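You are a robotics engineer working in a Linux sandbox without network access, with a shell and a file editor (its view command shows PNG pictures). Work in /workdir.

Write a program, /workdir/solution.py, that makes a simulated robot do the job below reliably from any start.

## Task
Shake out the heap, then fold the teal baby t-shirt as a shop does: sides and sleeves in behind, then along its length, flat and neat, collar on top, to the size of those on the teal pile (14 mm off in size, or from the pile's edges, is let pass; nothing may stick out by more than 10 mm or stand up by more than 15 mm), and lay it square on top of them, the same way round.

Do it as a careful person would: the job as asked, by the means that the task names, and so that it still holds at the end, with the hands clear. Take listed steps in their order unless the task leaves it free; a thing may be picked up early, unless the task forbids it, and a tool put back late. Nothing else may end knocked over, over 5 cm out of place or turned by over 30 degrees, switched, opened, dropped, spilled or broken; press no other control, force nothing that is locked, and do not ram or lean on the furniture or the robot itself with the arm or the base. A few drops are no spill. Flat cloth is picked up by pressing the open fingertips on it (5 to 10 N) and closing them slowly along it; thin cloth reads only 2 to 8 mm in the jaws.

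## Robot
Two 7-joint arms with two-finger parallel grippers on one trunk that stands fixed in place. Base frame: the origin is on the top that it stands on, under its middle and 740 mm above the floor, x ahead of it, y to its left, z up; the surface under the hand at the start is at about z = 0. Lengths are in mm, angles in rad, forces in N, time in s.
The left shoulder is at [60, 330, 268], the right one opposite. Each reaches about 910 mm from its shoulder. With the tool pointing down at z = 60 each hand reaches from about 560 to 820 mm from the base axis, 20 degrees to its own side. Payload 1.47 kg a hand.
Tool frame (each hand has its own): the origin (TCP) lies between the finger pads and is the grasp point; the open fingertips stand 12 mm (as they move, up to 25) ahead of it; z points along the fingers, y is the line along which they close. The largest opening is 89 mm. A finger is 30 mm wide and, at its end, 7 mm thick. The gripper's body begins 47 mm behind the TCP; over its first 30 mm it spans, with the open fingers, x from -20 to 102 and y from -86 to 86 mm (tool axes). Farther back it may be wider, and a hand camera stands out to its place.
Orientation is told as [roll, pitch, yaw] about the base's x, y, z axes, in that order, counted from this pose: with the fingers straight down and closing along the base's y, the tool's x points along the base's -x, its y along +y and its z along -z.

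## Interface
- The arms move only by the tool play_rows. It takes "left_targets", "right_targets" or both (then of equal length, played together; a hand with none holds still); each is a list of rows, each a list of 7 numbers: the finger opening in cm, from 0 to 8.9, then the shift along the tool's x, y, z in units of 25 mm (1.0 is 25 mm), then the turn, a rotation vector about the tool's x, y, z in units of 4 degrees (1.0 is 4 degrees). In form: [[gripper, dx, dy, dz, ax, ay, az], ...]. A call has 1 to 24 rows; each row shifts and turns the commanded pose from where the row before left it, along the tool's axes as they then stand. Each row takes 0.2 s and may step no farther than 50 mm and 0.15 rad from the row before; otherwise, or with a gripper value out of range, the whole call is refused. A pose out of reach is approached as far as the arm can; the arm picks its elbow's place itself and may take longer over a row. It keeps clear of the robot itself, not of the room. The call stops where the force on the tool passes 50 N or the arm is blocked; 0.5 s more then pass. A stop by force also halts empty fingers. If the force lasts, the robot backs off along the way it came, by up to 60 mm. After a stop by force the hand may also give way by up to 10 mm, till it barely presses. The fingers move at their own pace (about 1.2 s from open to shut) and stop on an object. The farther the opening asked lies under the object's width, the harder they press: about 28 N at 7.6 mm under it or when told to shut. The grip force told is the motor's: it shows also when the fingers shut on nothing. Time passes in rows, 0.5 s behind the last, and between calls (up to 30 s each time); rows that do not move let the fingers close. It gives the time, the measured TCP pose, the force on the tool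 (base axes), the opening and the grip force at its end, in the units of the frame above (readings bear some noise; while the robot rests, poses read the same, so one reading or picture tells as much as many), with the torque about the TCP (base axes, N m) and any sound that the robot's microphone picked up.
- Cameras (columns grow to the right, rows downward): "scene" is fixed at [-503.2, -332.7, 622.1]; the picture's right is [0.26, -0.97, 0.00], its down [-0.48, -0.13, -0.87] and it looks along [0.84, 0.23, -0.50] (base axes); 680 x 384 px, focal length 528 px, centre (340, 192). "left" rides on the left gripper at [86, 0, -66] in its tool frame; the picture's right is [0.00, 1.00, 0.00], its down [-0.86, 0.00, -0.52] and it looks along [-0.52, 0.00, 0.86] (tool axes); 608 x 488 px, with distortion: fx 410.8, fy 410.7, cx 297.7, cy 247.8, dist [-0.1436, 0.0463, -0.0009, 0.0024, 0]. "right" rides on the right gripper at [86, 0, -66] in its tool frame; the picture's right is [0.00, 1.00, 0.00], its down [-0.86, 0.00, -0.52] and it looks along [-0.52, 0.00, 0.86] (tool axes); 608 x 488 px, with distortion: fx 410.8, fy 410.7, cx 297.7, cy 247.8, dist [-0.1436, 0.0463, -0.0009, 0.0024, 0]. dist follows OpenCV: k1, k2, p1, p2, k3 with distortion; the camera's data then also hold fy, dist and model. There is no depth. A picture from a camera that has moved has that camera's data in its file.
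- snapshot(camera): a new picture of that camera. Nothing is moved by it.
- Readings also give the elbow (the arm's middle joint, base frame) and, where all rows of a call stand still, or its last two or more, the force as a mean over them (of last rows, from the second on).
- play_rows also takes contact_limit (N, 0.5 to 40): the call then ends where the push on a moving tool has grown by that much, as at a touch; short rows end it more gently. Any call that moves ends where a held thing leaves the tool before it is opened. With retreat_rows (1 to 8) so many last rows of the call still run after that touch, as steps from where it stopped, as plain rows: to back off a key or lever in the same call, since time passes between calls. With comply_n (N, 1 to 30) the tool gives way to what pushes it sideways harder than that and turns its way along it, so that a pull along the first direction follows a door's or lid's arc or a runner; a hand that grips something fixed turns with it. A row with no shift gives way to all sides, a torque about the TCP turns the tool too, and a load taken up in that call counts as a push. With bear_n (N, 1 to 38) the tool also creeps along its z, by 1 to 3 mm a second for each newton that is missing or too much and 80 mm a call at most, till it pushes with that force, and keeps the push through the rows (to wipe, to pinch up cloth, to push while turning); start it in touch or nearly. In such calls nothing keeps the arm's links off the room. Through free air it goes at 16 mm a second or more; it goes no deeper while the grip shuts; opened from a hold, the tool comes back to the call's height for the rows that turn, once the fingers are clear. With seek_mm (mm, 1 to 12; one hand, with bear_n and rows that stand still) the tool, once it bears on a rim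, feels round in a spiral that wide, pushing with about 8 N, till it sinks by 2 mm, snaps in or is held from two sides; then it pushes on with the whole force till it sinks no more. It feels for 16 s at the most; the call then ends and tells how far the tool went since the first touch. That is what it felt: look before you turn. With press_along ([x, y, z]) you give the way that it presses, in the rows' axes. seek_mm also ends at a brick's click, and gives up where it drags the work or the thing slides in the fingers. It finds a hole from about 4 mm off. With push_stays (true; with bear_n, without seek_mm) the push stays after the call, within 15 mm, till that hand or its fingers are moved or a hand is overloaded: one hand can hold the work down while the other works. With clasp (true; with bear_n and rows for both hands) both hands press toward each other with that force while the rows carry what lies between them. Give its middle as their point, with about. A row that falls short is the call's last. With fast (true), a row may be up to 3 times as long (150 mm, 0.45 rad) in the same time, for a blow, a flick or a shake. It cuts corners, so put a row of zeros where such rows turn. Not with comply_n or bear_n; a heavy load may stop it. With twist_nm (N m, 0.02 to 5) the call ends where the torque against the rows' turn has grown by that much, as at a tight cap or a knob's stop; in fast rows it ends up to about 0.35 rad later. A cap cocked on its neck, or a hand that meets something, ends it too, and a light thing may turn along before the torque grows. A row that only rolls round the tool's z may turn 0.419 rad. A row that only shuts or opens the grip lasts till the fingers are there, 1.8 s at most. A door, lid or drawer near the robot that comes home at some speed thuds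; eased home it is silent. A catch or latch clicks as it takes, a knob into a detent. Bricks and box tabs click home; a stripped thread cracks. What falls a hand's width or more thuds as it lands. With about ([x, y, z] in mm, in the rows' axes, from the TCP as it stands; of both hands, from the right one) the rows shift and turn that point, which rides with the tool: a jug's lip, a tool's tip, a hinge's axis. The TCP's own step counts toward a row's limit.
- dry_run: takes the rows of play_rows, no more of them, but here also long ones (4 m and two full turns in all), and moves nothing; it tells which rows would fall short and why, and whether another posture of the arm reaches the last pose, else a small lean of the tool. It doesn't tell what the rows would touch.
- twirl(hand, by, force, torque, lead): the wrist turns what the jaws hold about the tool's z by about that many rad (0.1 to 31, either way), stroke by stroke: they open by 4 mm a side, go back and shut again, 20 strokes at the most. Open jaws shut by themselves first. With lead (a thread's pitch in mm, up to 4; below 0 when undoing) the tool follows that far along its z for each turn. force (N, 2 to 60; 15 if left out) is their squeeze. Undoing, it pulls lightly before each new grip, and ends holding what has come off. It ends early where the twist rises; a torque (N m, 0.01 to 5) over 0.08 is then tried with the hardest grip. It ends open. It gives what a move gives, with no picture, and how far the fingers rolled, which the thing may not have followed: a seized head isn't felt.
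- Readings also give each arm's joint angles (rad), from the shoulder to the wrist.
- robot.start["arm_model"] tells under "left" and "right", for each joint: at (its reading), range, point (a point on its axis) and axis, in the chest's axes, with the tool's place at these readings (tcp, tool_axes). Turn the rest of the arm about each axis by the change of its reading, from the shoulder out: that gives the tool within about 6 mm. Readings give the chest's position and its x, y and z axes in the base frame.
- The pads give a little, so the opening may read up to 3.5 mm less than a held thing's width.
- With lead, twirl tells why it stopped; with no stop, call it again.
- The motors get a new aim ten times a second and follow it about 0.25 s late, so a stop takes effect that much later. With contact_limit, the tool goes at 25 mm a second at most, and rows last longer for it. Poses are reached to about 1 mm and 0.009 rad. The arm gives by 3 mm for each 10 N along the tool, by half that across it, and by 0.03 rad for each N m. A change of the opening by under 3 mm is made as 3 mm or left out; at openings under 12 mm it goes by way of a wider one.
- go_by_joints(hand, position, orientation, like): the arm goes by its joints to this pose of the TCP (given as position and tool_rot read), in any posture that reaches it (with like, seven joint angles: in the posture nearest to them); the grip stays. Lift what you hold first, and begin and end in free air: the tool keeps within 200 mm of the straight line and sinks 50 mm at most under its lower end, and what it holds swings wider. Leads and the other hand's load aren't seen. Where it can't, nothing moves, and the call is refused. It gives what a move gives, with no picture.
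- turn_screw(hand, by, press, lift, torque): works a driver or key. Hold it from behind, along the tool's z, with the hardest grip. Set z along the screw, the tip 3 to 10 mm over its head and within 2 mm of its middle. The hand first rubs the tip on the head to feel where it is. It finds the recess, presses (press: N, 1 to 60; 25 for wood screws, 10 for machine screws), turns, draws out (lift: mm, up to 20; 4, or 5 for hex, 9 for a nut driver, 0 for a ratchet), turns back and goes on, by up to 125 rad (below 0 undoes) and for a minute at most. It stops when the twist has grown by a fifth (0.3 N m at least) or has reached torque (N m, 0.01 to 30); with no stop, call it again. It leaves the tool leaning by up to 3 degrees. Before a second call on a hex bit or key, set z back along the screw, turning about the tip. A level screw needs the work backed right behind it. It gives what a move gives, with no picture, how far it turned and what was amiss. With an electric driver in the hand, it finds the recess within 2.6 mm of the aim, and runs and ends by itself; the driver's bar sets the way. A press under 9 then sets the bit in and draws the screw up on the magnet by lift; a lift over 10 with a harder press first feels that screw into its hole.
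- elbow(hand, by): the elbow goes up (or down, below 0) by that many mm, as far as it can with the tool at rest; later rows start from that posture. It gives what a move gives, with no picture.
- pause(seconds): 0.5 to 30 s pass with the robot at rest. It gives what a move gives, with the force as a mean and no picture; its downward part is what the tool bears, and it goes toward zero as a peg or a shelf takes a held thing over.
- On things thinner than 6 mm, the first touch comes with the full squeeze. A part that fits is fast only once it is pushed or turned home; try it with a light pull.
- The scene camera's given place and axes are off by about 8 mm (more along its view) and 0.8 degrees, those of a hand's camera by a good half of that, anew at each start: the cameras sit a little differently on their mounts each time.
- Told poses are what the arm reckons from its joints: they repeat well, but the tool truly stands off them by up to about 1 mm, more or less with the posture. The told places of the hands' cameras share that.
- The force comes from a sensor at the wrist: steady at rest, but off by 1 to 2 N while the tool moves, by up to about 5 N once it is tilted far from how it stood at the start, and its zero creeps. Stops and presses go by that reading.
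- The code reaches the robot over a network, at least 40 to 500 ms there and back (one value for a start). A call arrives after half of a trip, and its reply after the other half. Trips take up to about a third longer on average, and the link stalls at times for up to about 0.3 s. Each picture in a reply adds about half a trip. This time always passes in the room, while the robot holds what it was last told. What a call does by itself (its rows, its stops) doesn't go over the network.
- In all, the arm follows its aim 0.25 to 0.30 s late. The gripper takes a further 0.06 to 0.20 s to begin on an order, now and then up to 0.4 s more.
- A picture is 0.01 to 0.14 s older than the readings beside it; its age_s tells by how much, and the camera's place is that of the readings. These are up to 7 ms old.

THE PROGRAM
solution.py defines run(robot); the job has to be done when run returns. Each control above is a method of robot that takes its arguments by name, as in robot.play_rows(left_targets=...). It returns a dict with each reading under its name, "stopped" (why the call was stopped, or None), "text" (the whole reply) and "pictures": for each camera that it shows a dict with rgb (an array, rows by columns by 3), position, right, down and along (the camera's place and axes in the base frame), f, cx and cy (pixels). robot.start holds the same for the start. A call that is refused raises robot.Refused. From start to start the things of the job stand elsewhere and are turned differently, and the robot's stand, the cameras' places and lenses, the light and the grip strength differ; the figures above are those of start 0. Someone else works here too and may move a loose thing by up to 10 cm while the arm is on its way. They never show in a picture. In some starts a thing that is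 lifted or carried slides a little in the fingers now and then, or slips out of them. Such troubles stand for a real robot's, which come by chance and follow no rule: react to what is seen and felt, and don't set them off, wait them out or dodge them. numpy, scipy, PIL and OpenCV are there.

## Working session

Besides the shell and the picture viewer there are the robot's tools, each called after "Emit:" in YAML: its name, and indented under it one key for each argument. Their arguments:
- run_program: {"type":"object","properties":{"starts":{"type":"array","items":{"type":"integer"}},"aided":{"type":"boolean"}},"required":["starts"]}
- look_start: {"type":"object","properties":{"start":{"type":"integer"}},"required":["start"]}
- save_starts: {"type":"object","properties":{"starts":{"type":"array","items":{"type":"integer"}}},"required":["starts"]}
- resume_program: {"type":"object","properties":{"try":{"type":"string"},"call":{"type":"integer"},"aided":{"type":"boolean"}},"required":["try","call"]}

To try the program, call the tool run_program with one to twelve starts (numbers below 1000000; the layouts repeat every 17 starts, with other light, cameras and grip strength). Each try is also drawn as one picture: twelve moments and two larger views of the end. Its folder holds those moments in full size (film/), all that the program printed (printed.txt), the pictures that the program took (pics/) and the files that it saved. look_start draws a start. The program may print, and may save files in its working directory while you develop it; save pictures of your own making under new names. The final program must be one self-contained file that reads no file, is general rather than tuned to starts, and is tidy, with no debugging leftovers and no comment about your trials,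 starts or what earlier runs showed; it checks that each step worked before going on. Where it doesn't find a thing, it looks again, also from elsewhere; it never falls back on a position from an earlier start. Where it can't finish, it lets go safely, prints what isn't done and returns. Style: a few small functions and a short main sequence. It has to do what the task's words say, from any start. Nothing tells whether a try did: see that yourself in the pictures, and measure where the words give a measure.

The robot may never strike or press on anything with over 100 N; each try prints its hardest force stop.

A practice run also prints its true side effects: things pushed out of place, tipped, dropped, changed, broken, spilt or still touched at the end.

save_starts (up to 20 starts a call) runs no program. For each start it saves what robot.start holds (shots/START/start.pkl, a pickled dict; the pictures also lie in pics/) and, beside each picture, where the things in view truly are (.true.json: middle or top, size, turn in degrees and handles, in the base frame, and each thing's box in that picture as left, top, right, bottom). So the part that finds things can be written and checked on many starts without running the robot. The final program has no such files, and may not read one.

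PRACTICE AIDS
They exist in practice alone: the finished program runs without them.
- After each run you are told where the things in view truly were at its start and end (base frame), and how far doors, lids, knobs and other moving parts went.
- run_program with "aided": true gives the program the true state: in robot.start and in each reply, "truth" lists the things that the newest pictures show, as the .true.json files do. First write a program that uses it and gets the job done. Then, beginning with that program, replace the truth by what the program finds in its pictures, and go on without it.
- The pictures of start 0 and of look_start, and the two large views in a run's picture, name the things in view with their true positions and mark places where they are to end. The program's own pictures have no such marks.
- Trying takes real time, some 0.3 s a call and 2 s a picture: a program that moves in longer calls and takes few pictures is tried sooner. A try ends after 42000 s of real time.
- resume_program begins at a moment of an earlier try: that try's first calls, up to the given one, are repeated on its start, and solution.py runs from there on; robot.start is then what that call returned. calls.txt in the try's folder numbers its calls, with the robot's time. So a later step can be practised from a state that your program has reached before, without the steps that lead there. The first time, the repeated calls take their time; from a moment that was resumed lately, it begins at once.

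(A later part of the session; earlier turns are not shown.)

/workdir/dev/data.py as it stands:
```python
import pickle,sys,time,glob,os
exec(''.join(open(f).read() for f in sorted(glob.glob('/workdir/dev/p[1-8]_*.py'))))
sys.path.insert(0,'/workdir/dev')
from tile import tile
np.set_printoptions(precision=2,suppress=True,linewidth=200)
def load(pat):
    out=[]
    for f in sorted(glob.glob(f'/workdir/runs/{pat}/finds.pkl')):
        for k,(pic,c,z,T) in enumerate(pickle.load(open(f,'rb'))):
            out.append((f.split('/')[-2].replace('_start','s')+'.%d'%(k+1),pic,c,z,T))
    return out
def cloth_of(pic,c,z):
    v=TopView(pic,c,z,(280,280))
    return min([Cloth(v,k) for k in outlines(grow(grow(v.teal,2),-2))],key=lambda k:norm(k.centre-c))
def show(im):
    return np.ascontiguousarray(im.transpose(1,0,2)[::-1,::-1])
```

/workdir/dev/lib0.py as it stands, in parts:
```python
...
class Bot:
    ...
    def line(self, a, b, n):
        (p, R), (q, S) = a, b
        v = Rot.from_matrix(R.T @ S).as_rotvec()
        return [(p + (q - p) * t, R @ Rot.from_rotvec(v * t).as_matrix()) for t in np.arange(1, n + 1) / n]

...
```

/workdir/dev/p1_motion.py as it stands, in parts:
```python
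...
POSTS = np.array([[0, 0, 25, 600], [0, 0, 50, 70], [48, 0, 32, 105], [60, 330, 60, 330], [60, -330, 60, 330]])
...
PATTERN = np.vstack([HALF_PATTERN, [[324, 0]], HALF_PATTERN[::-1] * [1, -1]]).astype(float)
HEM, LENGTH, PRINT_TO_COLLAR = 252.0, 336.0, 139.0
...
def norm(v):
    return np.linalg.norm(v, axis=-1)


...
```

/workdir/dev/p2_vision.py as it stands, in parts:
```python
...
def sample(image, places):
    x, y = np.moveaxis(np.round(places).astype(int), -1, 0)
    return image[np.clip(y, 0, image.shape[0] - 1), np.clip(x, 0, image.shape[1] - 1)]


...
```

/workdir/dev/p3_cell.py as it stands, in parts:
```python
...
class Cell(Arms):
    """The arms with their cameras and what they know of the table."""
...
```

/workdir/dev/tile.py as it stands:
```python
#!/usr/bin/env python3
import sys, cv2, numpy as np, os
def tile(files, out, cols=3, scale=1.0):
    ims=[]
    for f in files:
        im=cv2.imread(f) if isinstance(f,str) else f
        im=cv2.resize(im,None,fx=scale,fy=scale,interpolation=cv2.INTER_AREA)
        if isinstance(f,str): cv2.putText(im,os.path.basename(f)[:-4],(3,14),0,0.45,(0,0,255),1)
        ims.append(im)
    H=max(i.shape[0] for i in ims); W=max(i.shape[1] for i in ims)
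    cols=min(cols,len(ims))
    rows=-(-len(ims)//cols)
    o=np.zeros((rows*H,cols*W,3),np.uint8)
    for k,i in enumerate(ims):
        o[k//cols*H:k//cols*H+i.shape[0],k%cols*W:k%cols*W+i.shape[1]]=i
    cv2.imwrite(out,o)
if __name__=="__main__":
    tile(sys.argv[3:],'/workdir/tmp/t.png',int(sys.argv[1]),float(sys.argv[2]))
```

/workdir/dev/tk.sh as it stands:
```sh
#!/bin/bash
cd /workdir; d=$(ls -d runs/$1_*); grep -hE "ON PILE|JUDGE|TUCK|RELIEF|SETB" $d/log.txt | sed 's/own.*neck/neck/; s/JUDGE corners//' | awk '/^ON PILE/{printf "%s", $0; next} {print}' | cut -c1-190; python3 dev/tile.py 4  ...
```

```bash
cd /workdir; dev/tk.sh 040; dev/tk.sh 041;  python3 dev/tile.py 5 0.6 runs/04[01]_*/o*judge.png
```

```text
ON PILE beyond [ 4.  6. -4. 13.] [[-80, -72], [59, -82], [93, 79], [-79, 72]] neck [59. -0.] top 39.0 pile [126, -529, 30] -30
TUCK [ 19. -83.] 1 [ 0. -0.]
ON PILE beyond [ 4.  9. -3.  3.] [[-79, -71], [68, -73], [93, 79], [-81, 74]] neck [61.  5.] top 41.0 pile [126, -529, 30] -30
TUCK [35. 82.] 1 [ 3. -3.]
ON PILE beyond [ 5.  1. -3.  4.] [[-80, -72], [68, -73], [92, 79], [-79, 73]] neck [61.  4.] top 41.0 pile [126, -529, 30] -30
RELIEF [14. 24. 33. 38.] [-45.  59.] true 41.0
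RELIEF [12. 22. 28. 36.] [-41. -62.] true 41.0
RELIEF [14. 22. 27. 32.] [ 43. -54.] true 40.0
RELIEF [12. 22. 27. 30.] [-45.  59.] true 30.0
RELIEF [14. 22. 27. 30.] [ 45. -68.] true 30.0
RELIEF [14. 21. 26. 28.] [ 45. -70.] true 29.0
ON PILE beyond [ 5.  3. -3.  9.] [[-81, -74], [72, -79], [92, 76], [-81, 70]] neck [62.  2.] top 29.0 pile [126, -529, 30] -30
TUCK [ 33. -83.] 1 [ 0. -0.]
ON PILE beyond [ 5.  4. -3.  6.] [[-81, -74], [74, -70], [92, 76], [-81, 70]] neck [62.  4.] top 34.0 pile [126, -529, 30] -30
TUCK [-19. -82.] 1 [ 0. -0.]
ON PILE beyond [ 6.  8. -3. -0.] [[-81, -74], [74, -70], [92, 76], [-82, 70]] neck [62.  3.] top 33.0 pile [129, -526, 30] -30
TUCK [35. 82.] 1 [ 3. -3.]
ON PILE beyond [ 6.  3. -3. -1.] [[-81, -74], [74, -70], [91, 76], [-81, 71]] neck [62.  3.] top 33.0 pile [129, -526, 30] -30
RELIEF [15. 24. 30. 34.] true 33.0
ON PILE beyond [ 0. 10.  3.  5.] [[-70, -77], [75, -64], [69, 95], [-83, 80]] neck [69.  3.] top 35.0 pile [218, -594, 30] -21
TUCK [49. 82.] 1 [ 0. -0.]
ON PILE beyond [-6.  2.  1.  8.] [[-71, -77], [74, -66], [70, 91], [-83, 82]] neck [69.  1.] top 35.0 pile [213, -597, 30] -24
TUCK [-21. -82.] 1 [ 0. -0.]
ON PILE beyond [-5.  5.  2. -1.] [[-70, -76], [74, -66], [70, 91], [-83, 82]] neck [70.  3.] top 35.0 pile [214, -595, 30] -24
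RELIEF [18. 26. 32. 36.] [-21.  60.] true 35.0
RELIEF [18. 24. 30. 33.] [-58. -46.] true 34.0
RELIEF [20. 26. 28. 32.] [ 49. -57.] true 32.0
RELIEF [16. 24. 27. 30.] [-68.  59.] true 27.0
RELIEF [16. 22. 27. 28.] [-20.  51.] true 28.0
ON PILE beyond [-4.  8.  3. -3.] [[-76, -72], [73, -64], [69, 95], [-84, 87]] neck [70.  9.] top 28.0 pile [214, -595, 30] -24
TUCK [-67.  82.] 1 [ 2. -2.]
ON PILE beyond [-2.  5.  4. -1.] [[-75, -73], [74, -63], [68, 96], [-83, 79]] neck [70.  9.] top 29.0 pile [214, -597, 30] -23
RELIEF [16. 24. 27. 60.] true 29.0
```

View /workdir/tmp/t.png

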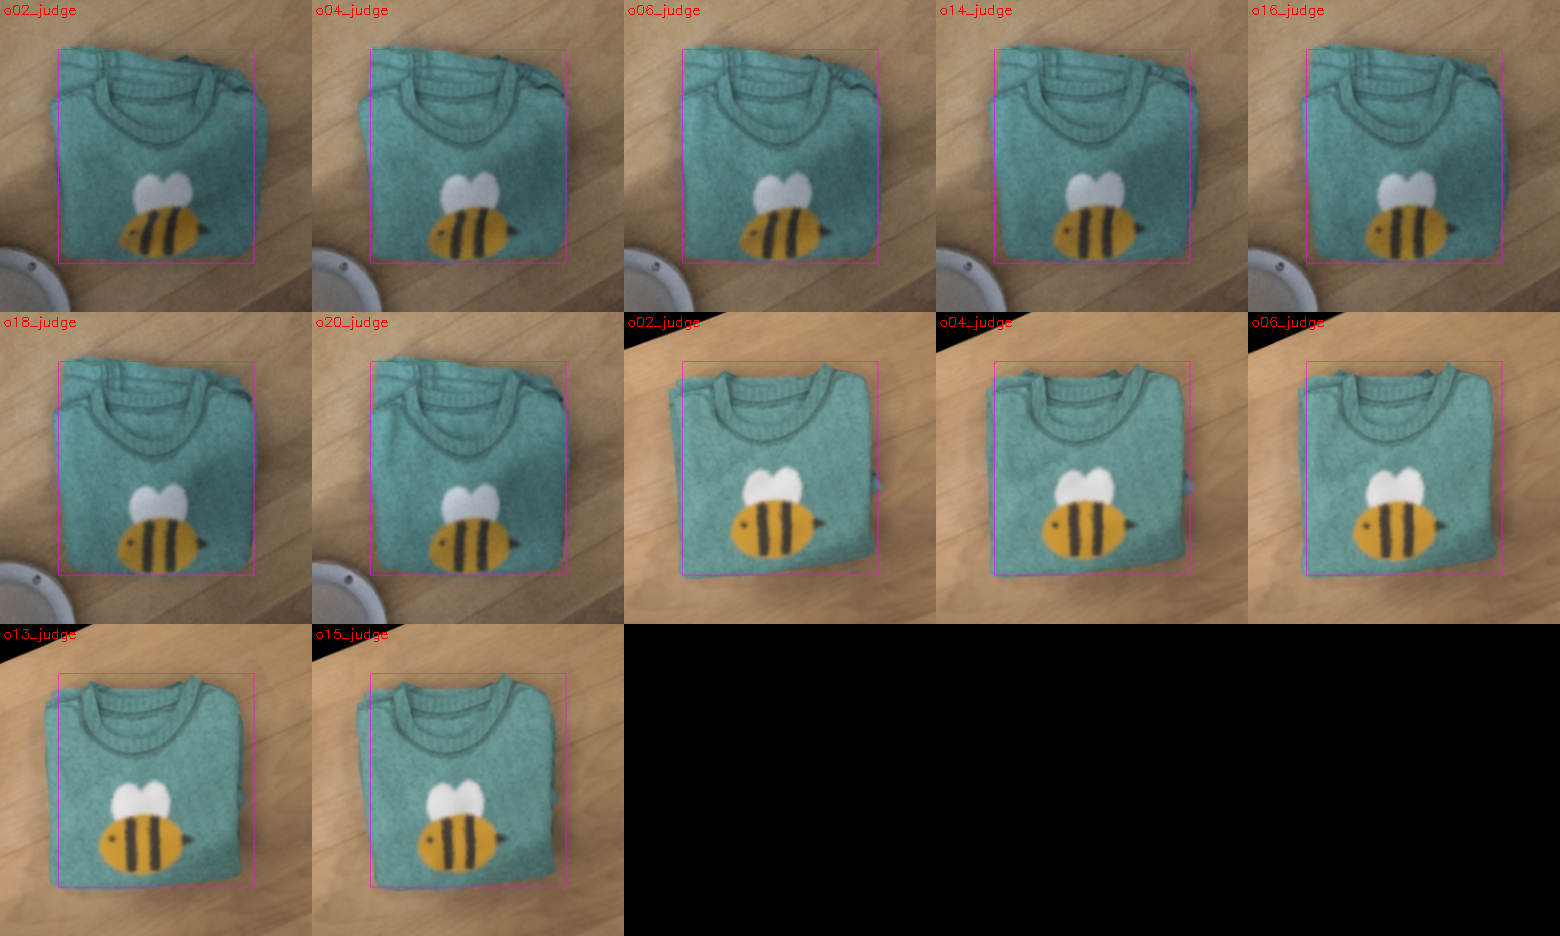

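```bash
cd /workdir
cat > dev/t_l2.py <<'E'
exec(open('/workdir/dev/data.py').read())
ims=[]
for s in (325,323):
    c=pickle.load(open(f'/workdir/runs/037_start{s}/cell.pkl','rb'))
    room=c['room'].astype(float); o=Cell.MAP_CENTRE-Cell.MAP_HALF
    im=cv2.applyColorMap(np.clip(room*1.5+40,0,255).astype(np.uint8),cv2.COLORMAP_VIRIDIS); im[room<0]=(0,0,90)
    for x,y,r,h in POSTS: cv2.circle(im,(int(x-o[0]),int(y-o[1])),int(r),(255,255,255),1)
    for x in range(-100,700,100): cv2.line(im,(int(x-o[0]),0),(int(x-o[0]),im.shape[0]),(120,120,120),1)
    for y in range(-800,700,100): cv2.line(im,(0,int(y-o[1])),(im.shape[1],int(y-o[1])),(200,200,200) if y==0 else (120,120,120),1)
    cv2.circle(im,tuple((c['pile_at']-o).astype(int).tolist()),85,(255,0,255),2)
    cv2.polylines(im,[(PATTERN-[168,0]+c['spot']-o).astype(np.int32)],True,(0,255,255),1)
    ims.append(show(im)); print(c['spot'],c['pile_at'])
cv2.imwrite('/workdir/tmp/t.png',np.vstack(ims))
E
python3 dev/t_l2.py; ls runs/037_start325 | head -50; grep -E "^WAY|SETBACK|^survey|^pile" runs/037_start325/log.txt | cut -c1-150
```

```text
[200.   0.] [  45.73 -182.65]
[256.   0.] [ 244.29 -577.99]
calls.txt
cell.pkl
film
film.png
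finds.pkl
log.txt
o01_t45.png
o02_t69.png
o03_t78.png
o04_t108.png
o05_t144.png
o06_t185.png
o07_t220.png
o08_t248.png
o09_t284.png
o10_t317.png
o11_t352.png
o12_t380.png
o13_t414.png
o14_t447.png
o15_t481.png
o16_t513.png
o17_t547.png
o18_t575.png
o19_t650.png
o20_t689.png
o21_t699.png
o22_t729.png
o23_t763.png
o24_t800.png
o25_t829.png
o26_t863.png
o27_t896.png
o28_t932.png
o29_t966.png
o30_t998.png
o31_t1032.png
pics
printed.txt
solution.py
survey [ 74.83224487 147.80511475] [  46.07119751 -182.62127686] [200.   0.]
pile [  50. -175.] 11 [187. 164.] 38.0
WAY one tip
WAY two tips
WAY one tip
WAY two tips
WAY one tip
WAY two tips
WAY one tip
WAY two tips
WAY one tip
WAY two tips
WAY one tip
WAY two tips
WAY one tip
WAY two tips
WAY one tip
WAY two tips
ROUND SETBACK the shirt would not spread out flat
survey [188.243927    -0.83691406] [  45.73077393 -182.65386963] [200.   0.]
pile [  50. -174.] 11 [186. 164.] 38.0
WAY one tip
WAY two tips
WAY across
WAY one tip
WAY two tips
WAY one tip
WAY two tips
WAY one tip
WAY two tips
WAY across
```

View /workdir/tmp/t.png

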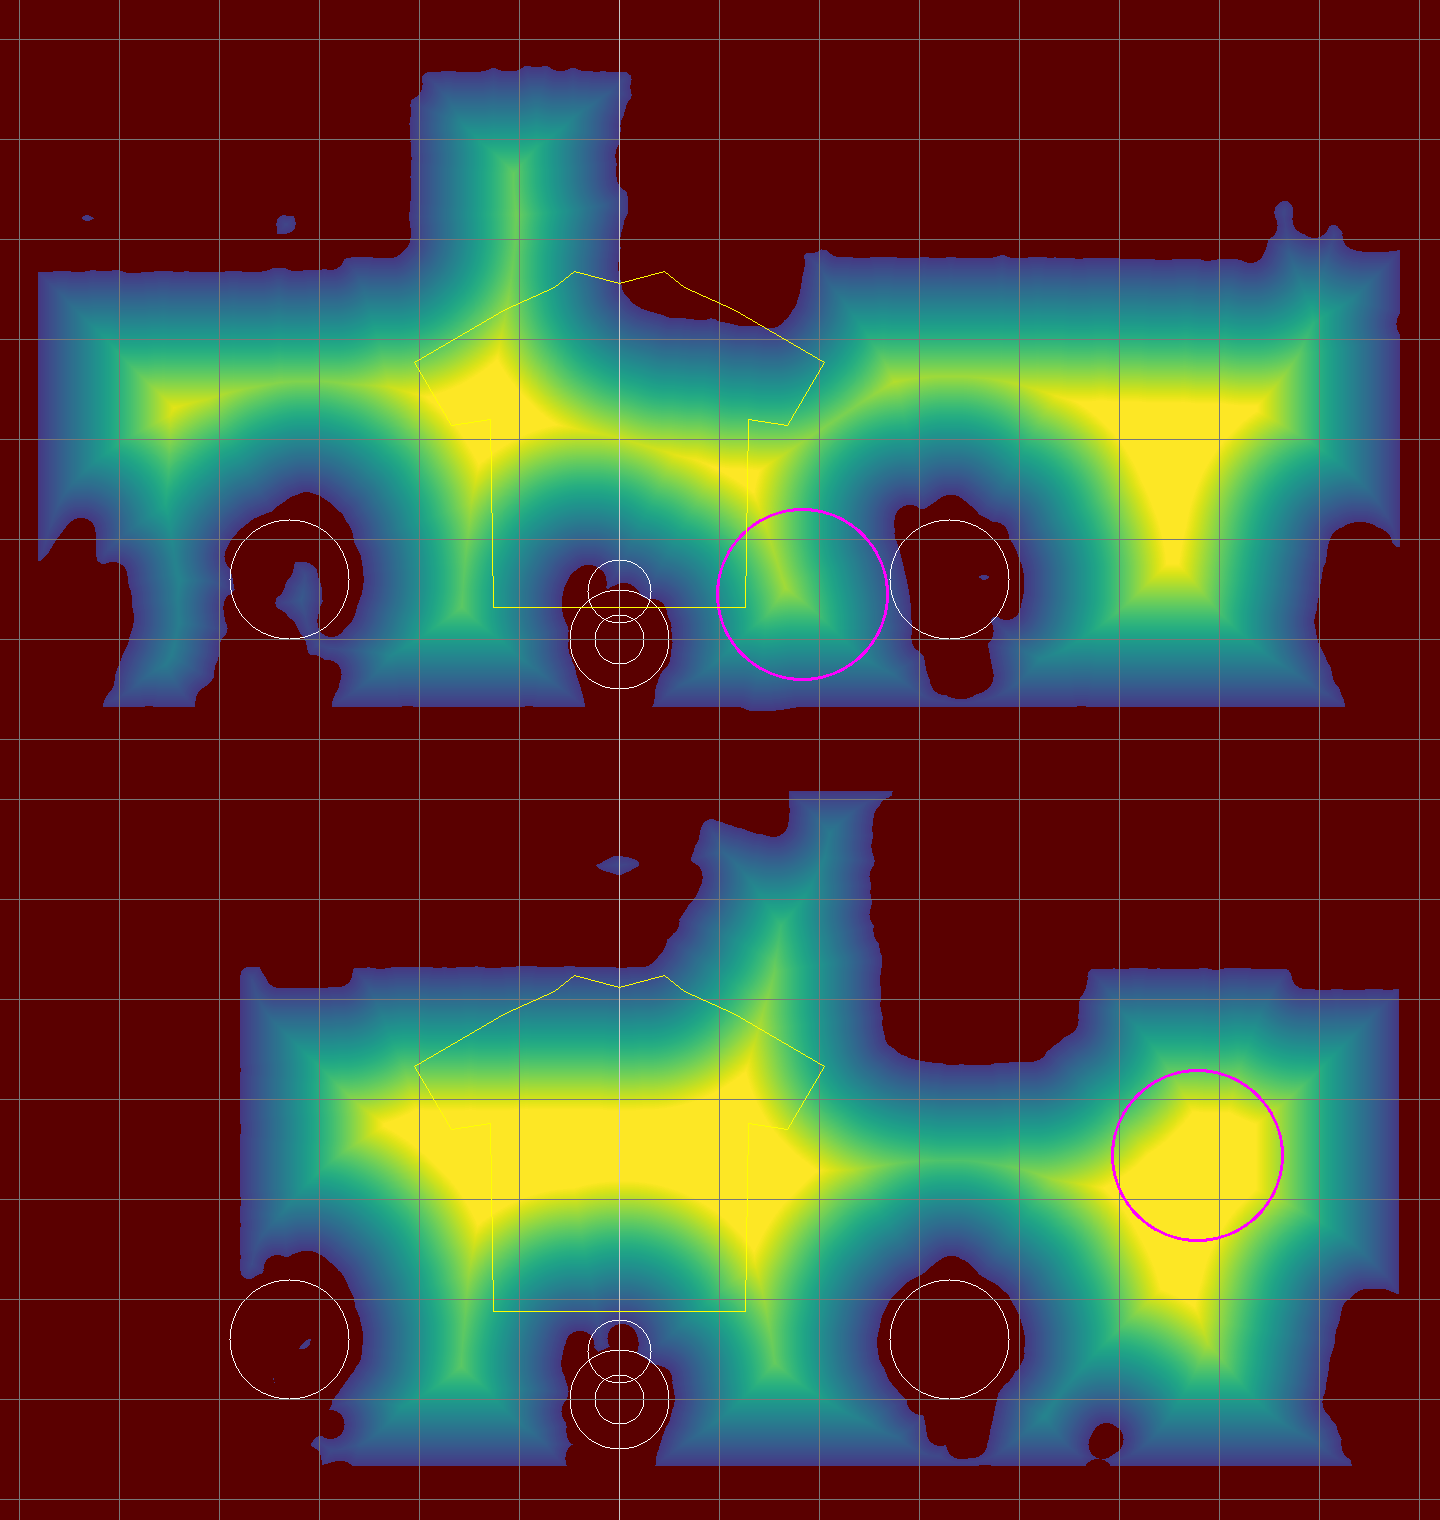

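View /workdir/runs/037_start325/film.png

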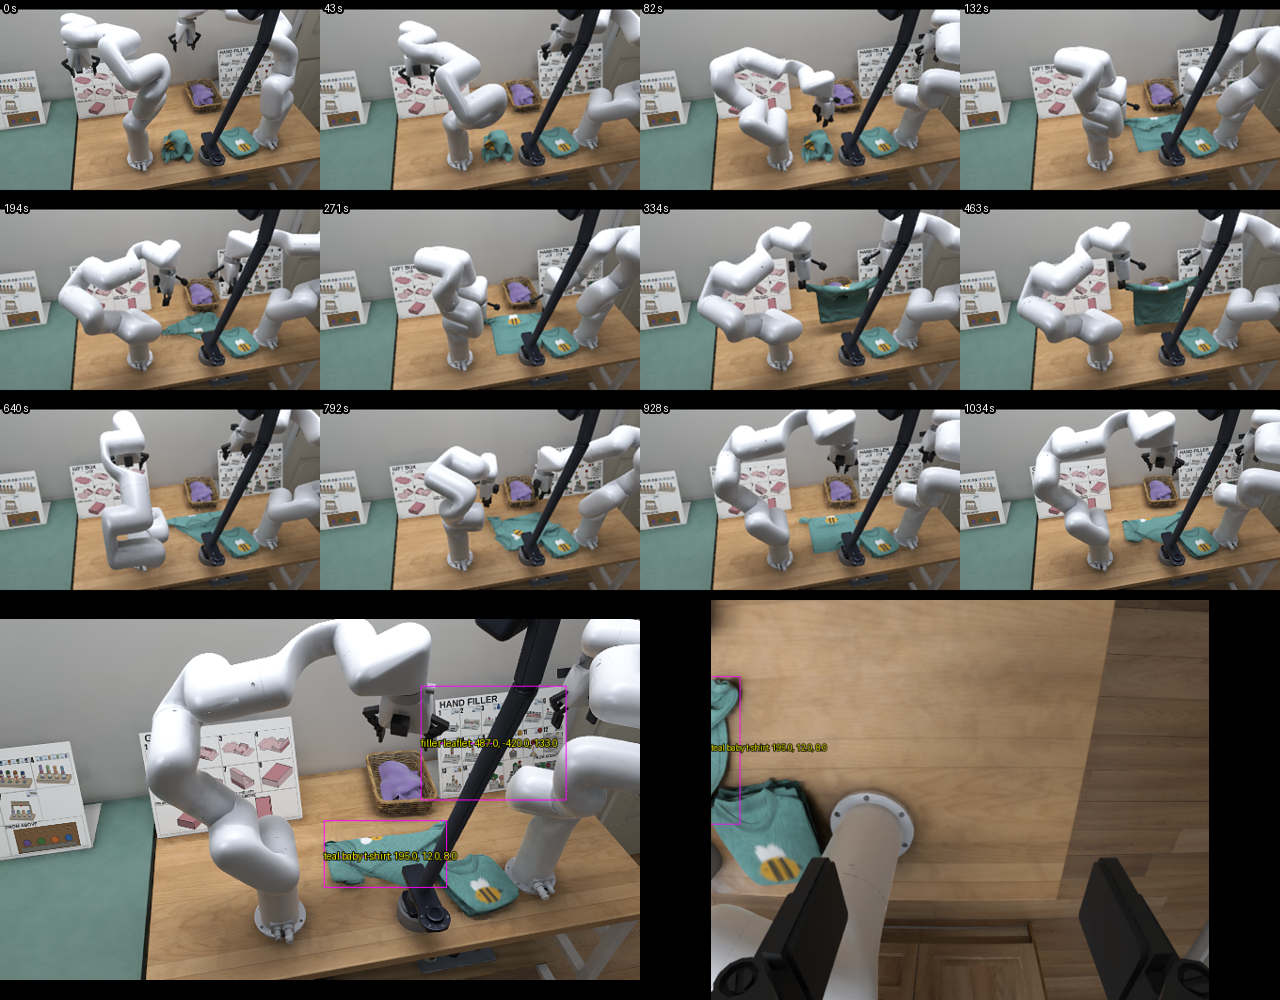

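```bash
cd /workdir/dev; mkdir -p old/v14; cp p[1-6]_*.py m14.py dbg.py old/v14/; cat ed.py; cat names.py; cat mock.py; cat sum.sh; cat > t_spot.py <<'E'
exec(open('/workdir/dev/data.py').read())
for f in sorted(glob.glob('/workdir/runs/03[67]_*/cell.pkl')):
    c=pickle.load(open(f,'rb')); room=c['room'].astype(float); o=Cell.MAP_CENTRE-Cell.MAP_HALF
    shape = PATTERN - [LENGTH / 2, 0]
    rim = np.vstack([shape, -shape, [[-LENGTH / 2, 0], [LENGTH / 2, 0]]])+c['spot']
    P=np.vstack([POSTS,[*c['pile_at'],115,50]])
    print(f[14:26],c['spot'],sample(room,rim-o).min().round(),(norm(rim[:,None]-P[:,:2])-P[:,2]).min().round())
E
python3 t_spot.py
```

```text
def ed(f,*pairs):
    s=open('/workdir/dev/'+f).read()
    for a,b in pairs:
        if isinstance(a,tuple):
            i=s.index(a[0]); j=s.index(a[1],i) if a[1] else len(s); s=s[:i]+b+s[j:]
        else:
            assert s.count(a)==1,(f,s.count(a),a)
            s=s.replace(a,b)
    open('/workdir/dev/'+f,'w').write(s)
import dis,builtins,os,sys,types
os.makedirs('/workdir/tmp/mock',exist_ok=True); os.chdir('/workdir/tmp/mock')
src=open('/workdir/solution.py').read(); code=compile(src,'solution.py','exec'); G={}; exec(code,G)
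def walk(c):
    for i in dis.get_instructions(c):
        if i.opname=='LOAD_GLOBAL' and i.argval not in G and not hasattr(builtins,i.argval): print('UNDEFINED',i.argval,'in',c.co_name)
    for k in c.co_consts:
        if isinstance(k,types.CodeType): walk(k)
walk(code)
"""Kinematic stand-in that replays saved pictures: python3 mock.py <survey run> <picture files...>"""
import sys,os,glob,pickle,json,runpy,cv2,numpy as np
from scipy.spatial.transform import Rotation as Ro
os.makedirs('/workdir/tmp/mock',exist_ok=True); os.chdir('/workdir/tmp/mock')
def loadpic(f):
    j=json.load(open(f[:-4]+'.json')); p={k:(np.array(v) if isinstance(v,list) else v) for k,v in j.items()}
    p['rgb']=cv2.imread(f)[...,::-1]; return p
def pics(run): return [f for f in sorted(glob.glob(f'/workdir/runs/{run}/pics/*.png')) if not os.path.basename(f).startswith('000') and 'scene' not in f]
D=np.diag([-1.,1,-1])
class Robot:
    class Refused(Exception): pass
    def __init__(s,start,files):
        s.start=pickle.load(open(f'/workdir/shots/{start}/start.pkl','rb')); s.r={k:v for k,v in s.start.items() if k!='pictures'}; s.files=files; s.r['stopped']=None; s.r['text']=''
    def snapshot(s,camera):
        f=s.files.pop(0) if len(s.files)>1 and camera!="scene" else s.files[0]
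        return dict(pictures={camera:loadpic(f)})
    def elbow(s,hand,by): return dict(s.r)
    def go_by_joints(s,hand,position,orientation,like):
        s.r[hand+'_position']=list(position); s.r[hand+'_tool_rot']=list(orientation); s.r['stopped']=None; s.r['time_s']+=2; return dict(s.r)
    def pause(s,seconds): return dict(s.r)
    def play_rows(s,fast=False,contact_limit=None,bear_n=None,**t):
        s.r['stopped']=None
        for k,rows in t.items():
            h=k[:-8]; p=np.array(s.r[h+'_position'],float); R=Ro.from_euler('xyz',s.r[h+'_tool_rot']).as_matrix()@D
            assert 1<=len(rows)<=24
            for w,*v in rows:
                v=np.array(v); m=3 if fast else 1
                assert 0<=w<=8.9 and np.linalg.norm(v[:3])*25<=50*m and np.radians(4*np.linalg.norm(v[3:]))<=0.15*m,(w,v)
                p=p+R@v[:3]*25; R=R@Ro.from_rotvec(v[3:]*4,degrees=True).as_matrix()
            s.r[h+'_position']=p.tolist(); s.r[h+'_tool_rot']=Ro.from_matrix(R@D).as_euler('xyz').tolist(); s.r[h+'_gripper_width']=max(4,w*10)
        if contact_limit: s.r['stopped']='touch, as was asked'
        s.r['time_s']+=0.2*len(rows)+0.7
        return dict(s.r)
if __name__=='__main__':
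    files=[]
    for a in sys.argv[2:]:
        run,idx=a.split(':'); P=pics(run)
        for i in idx.split(','):
            files+=P[int(i.split('~')[0]):int(i.split('~')[1])] if '~' in i else [P[int(i)]]
    G=runpy.run_path('/workdir/solution.py'); g=G['run'].__globals__; fs=g['fold_sides']
    if os.environ.get('SIDE'): g['fold_sides']=lambda c,cl,f,w,side: fs(c,cl,f,w,1)
    G['run'](Robot(int(sys.argv[1]),files))
#!/bin/bash
# sum.sh RUN : course of each start
cd /workdir; for d in $(ls -d runs/$1_start* | sort -t t -k3 -n); do echo "== ${d#*start}"; awk '/^  mv t=/{split($2,a,"=");t=a[2]} /^(WAY|FLAT|UNDO|SWEEP|DONE)/{printf "%s; ", $0} /SETBACK|REFUSED/{printf "[%s t=%s]\n", substr($0,1,110), t} /^strip/{s=substr($0,1,17)} /^hem at/{printf "\n   %s %s ", s, substr($0,1,18)} /^(staged|collar)/{printf "%s ", $0} /^ON PILE/{printf "\n   %s ", $0} /^RELIEF/{printf "%s ", $NF}' $d/log.txt; echo; done
036_start306 [256.   0.] 9.0 8.0
036_start309 [256.   0.] 8.0 8.0
036_start310 [256.   0.] 9.0 8.0
036_start311 [256.   0.] 8.0 8.0
036_start313 [254.   0.] 8.0 6.0
036_start315 [254.   0.] 7.0 6.0
036_start317 [254.   0.] 8.0 6.0
036_start318 [254.   0.] 7.0 6.0
036_start319 [254.   0.] 8.0 6.0
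036_start320 [256.   0.] 10.0 8.0
036_start321 [256.   0.] 9.0 8.0
036_start322 [256.   0.] 8.0 8.0
037_start323 [256.   0.] 8.0 8.0
037_start324 [256.   0.] 8.0 8.0
037_start325 [200.   0.] -54.0 -57.0
037_start326 [254.   0.] 6.0 6.0
037_start327 [254.   0.] 8.0 6.0
037_start329 [256.   0.] 10.0 8.0
037_start331 [254.   0.] 8.0 6.0
037_start332 [256.   0.] 8.0 8.0
037_start333 [254.   0.] 8.0 6.0
037_start335 [256.   0.] 8.0 8.0
037_start336 [256.   0.] 7.0 8.0
037_start339 [256.   0.] 7.0 8.0
```

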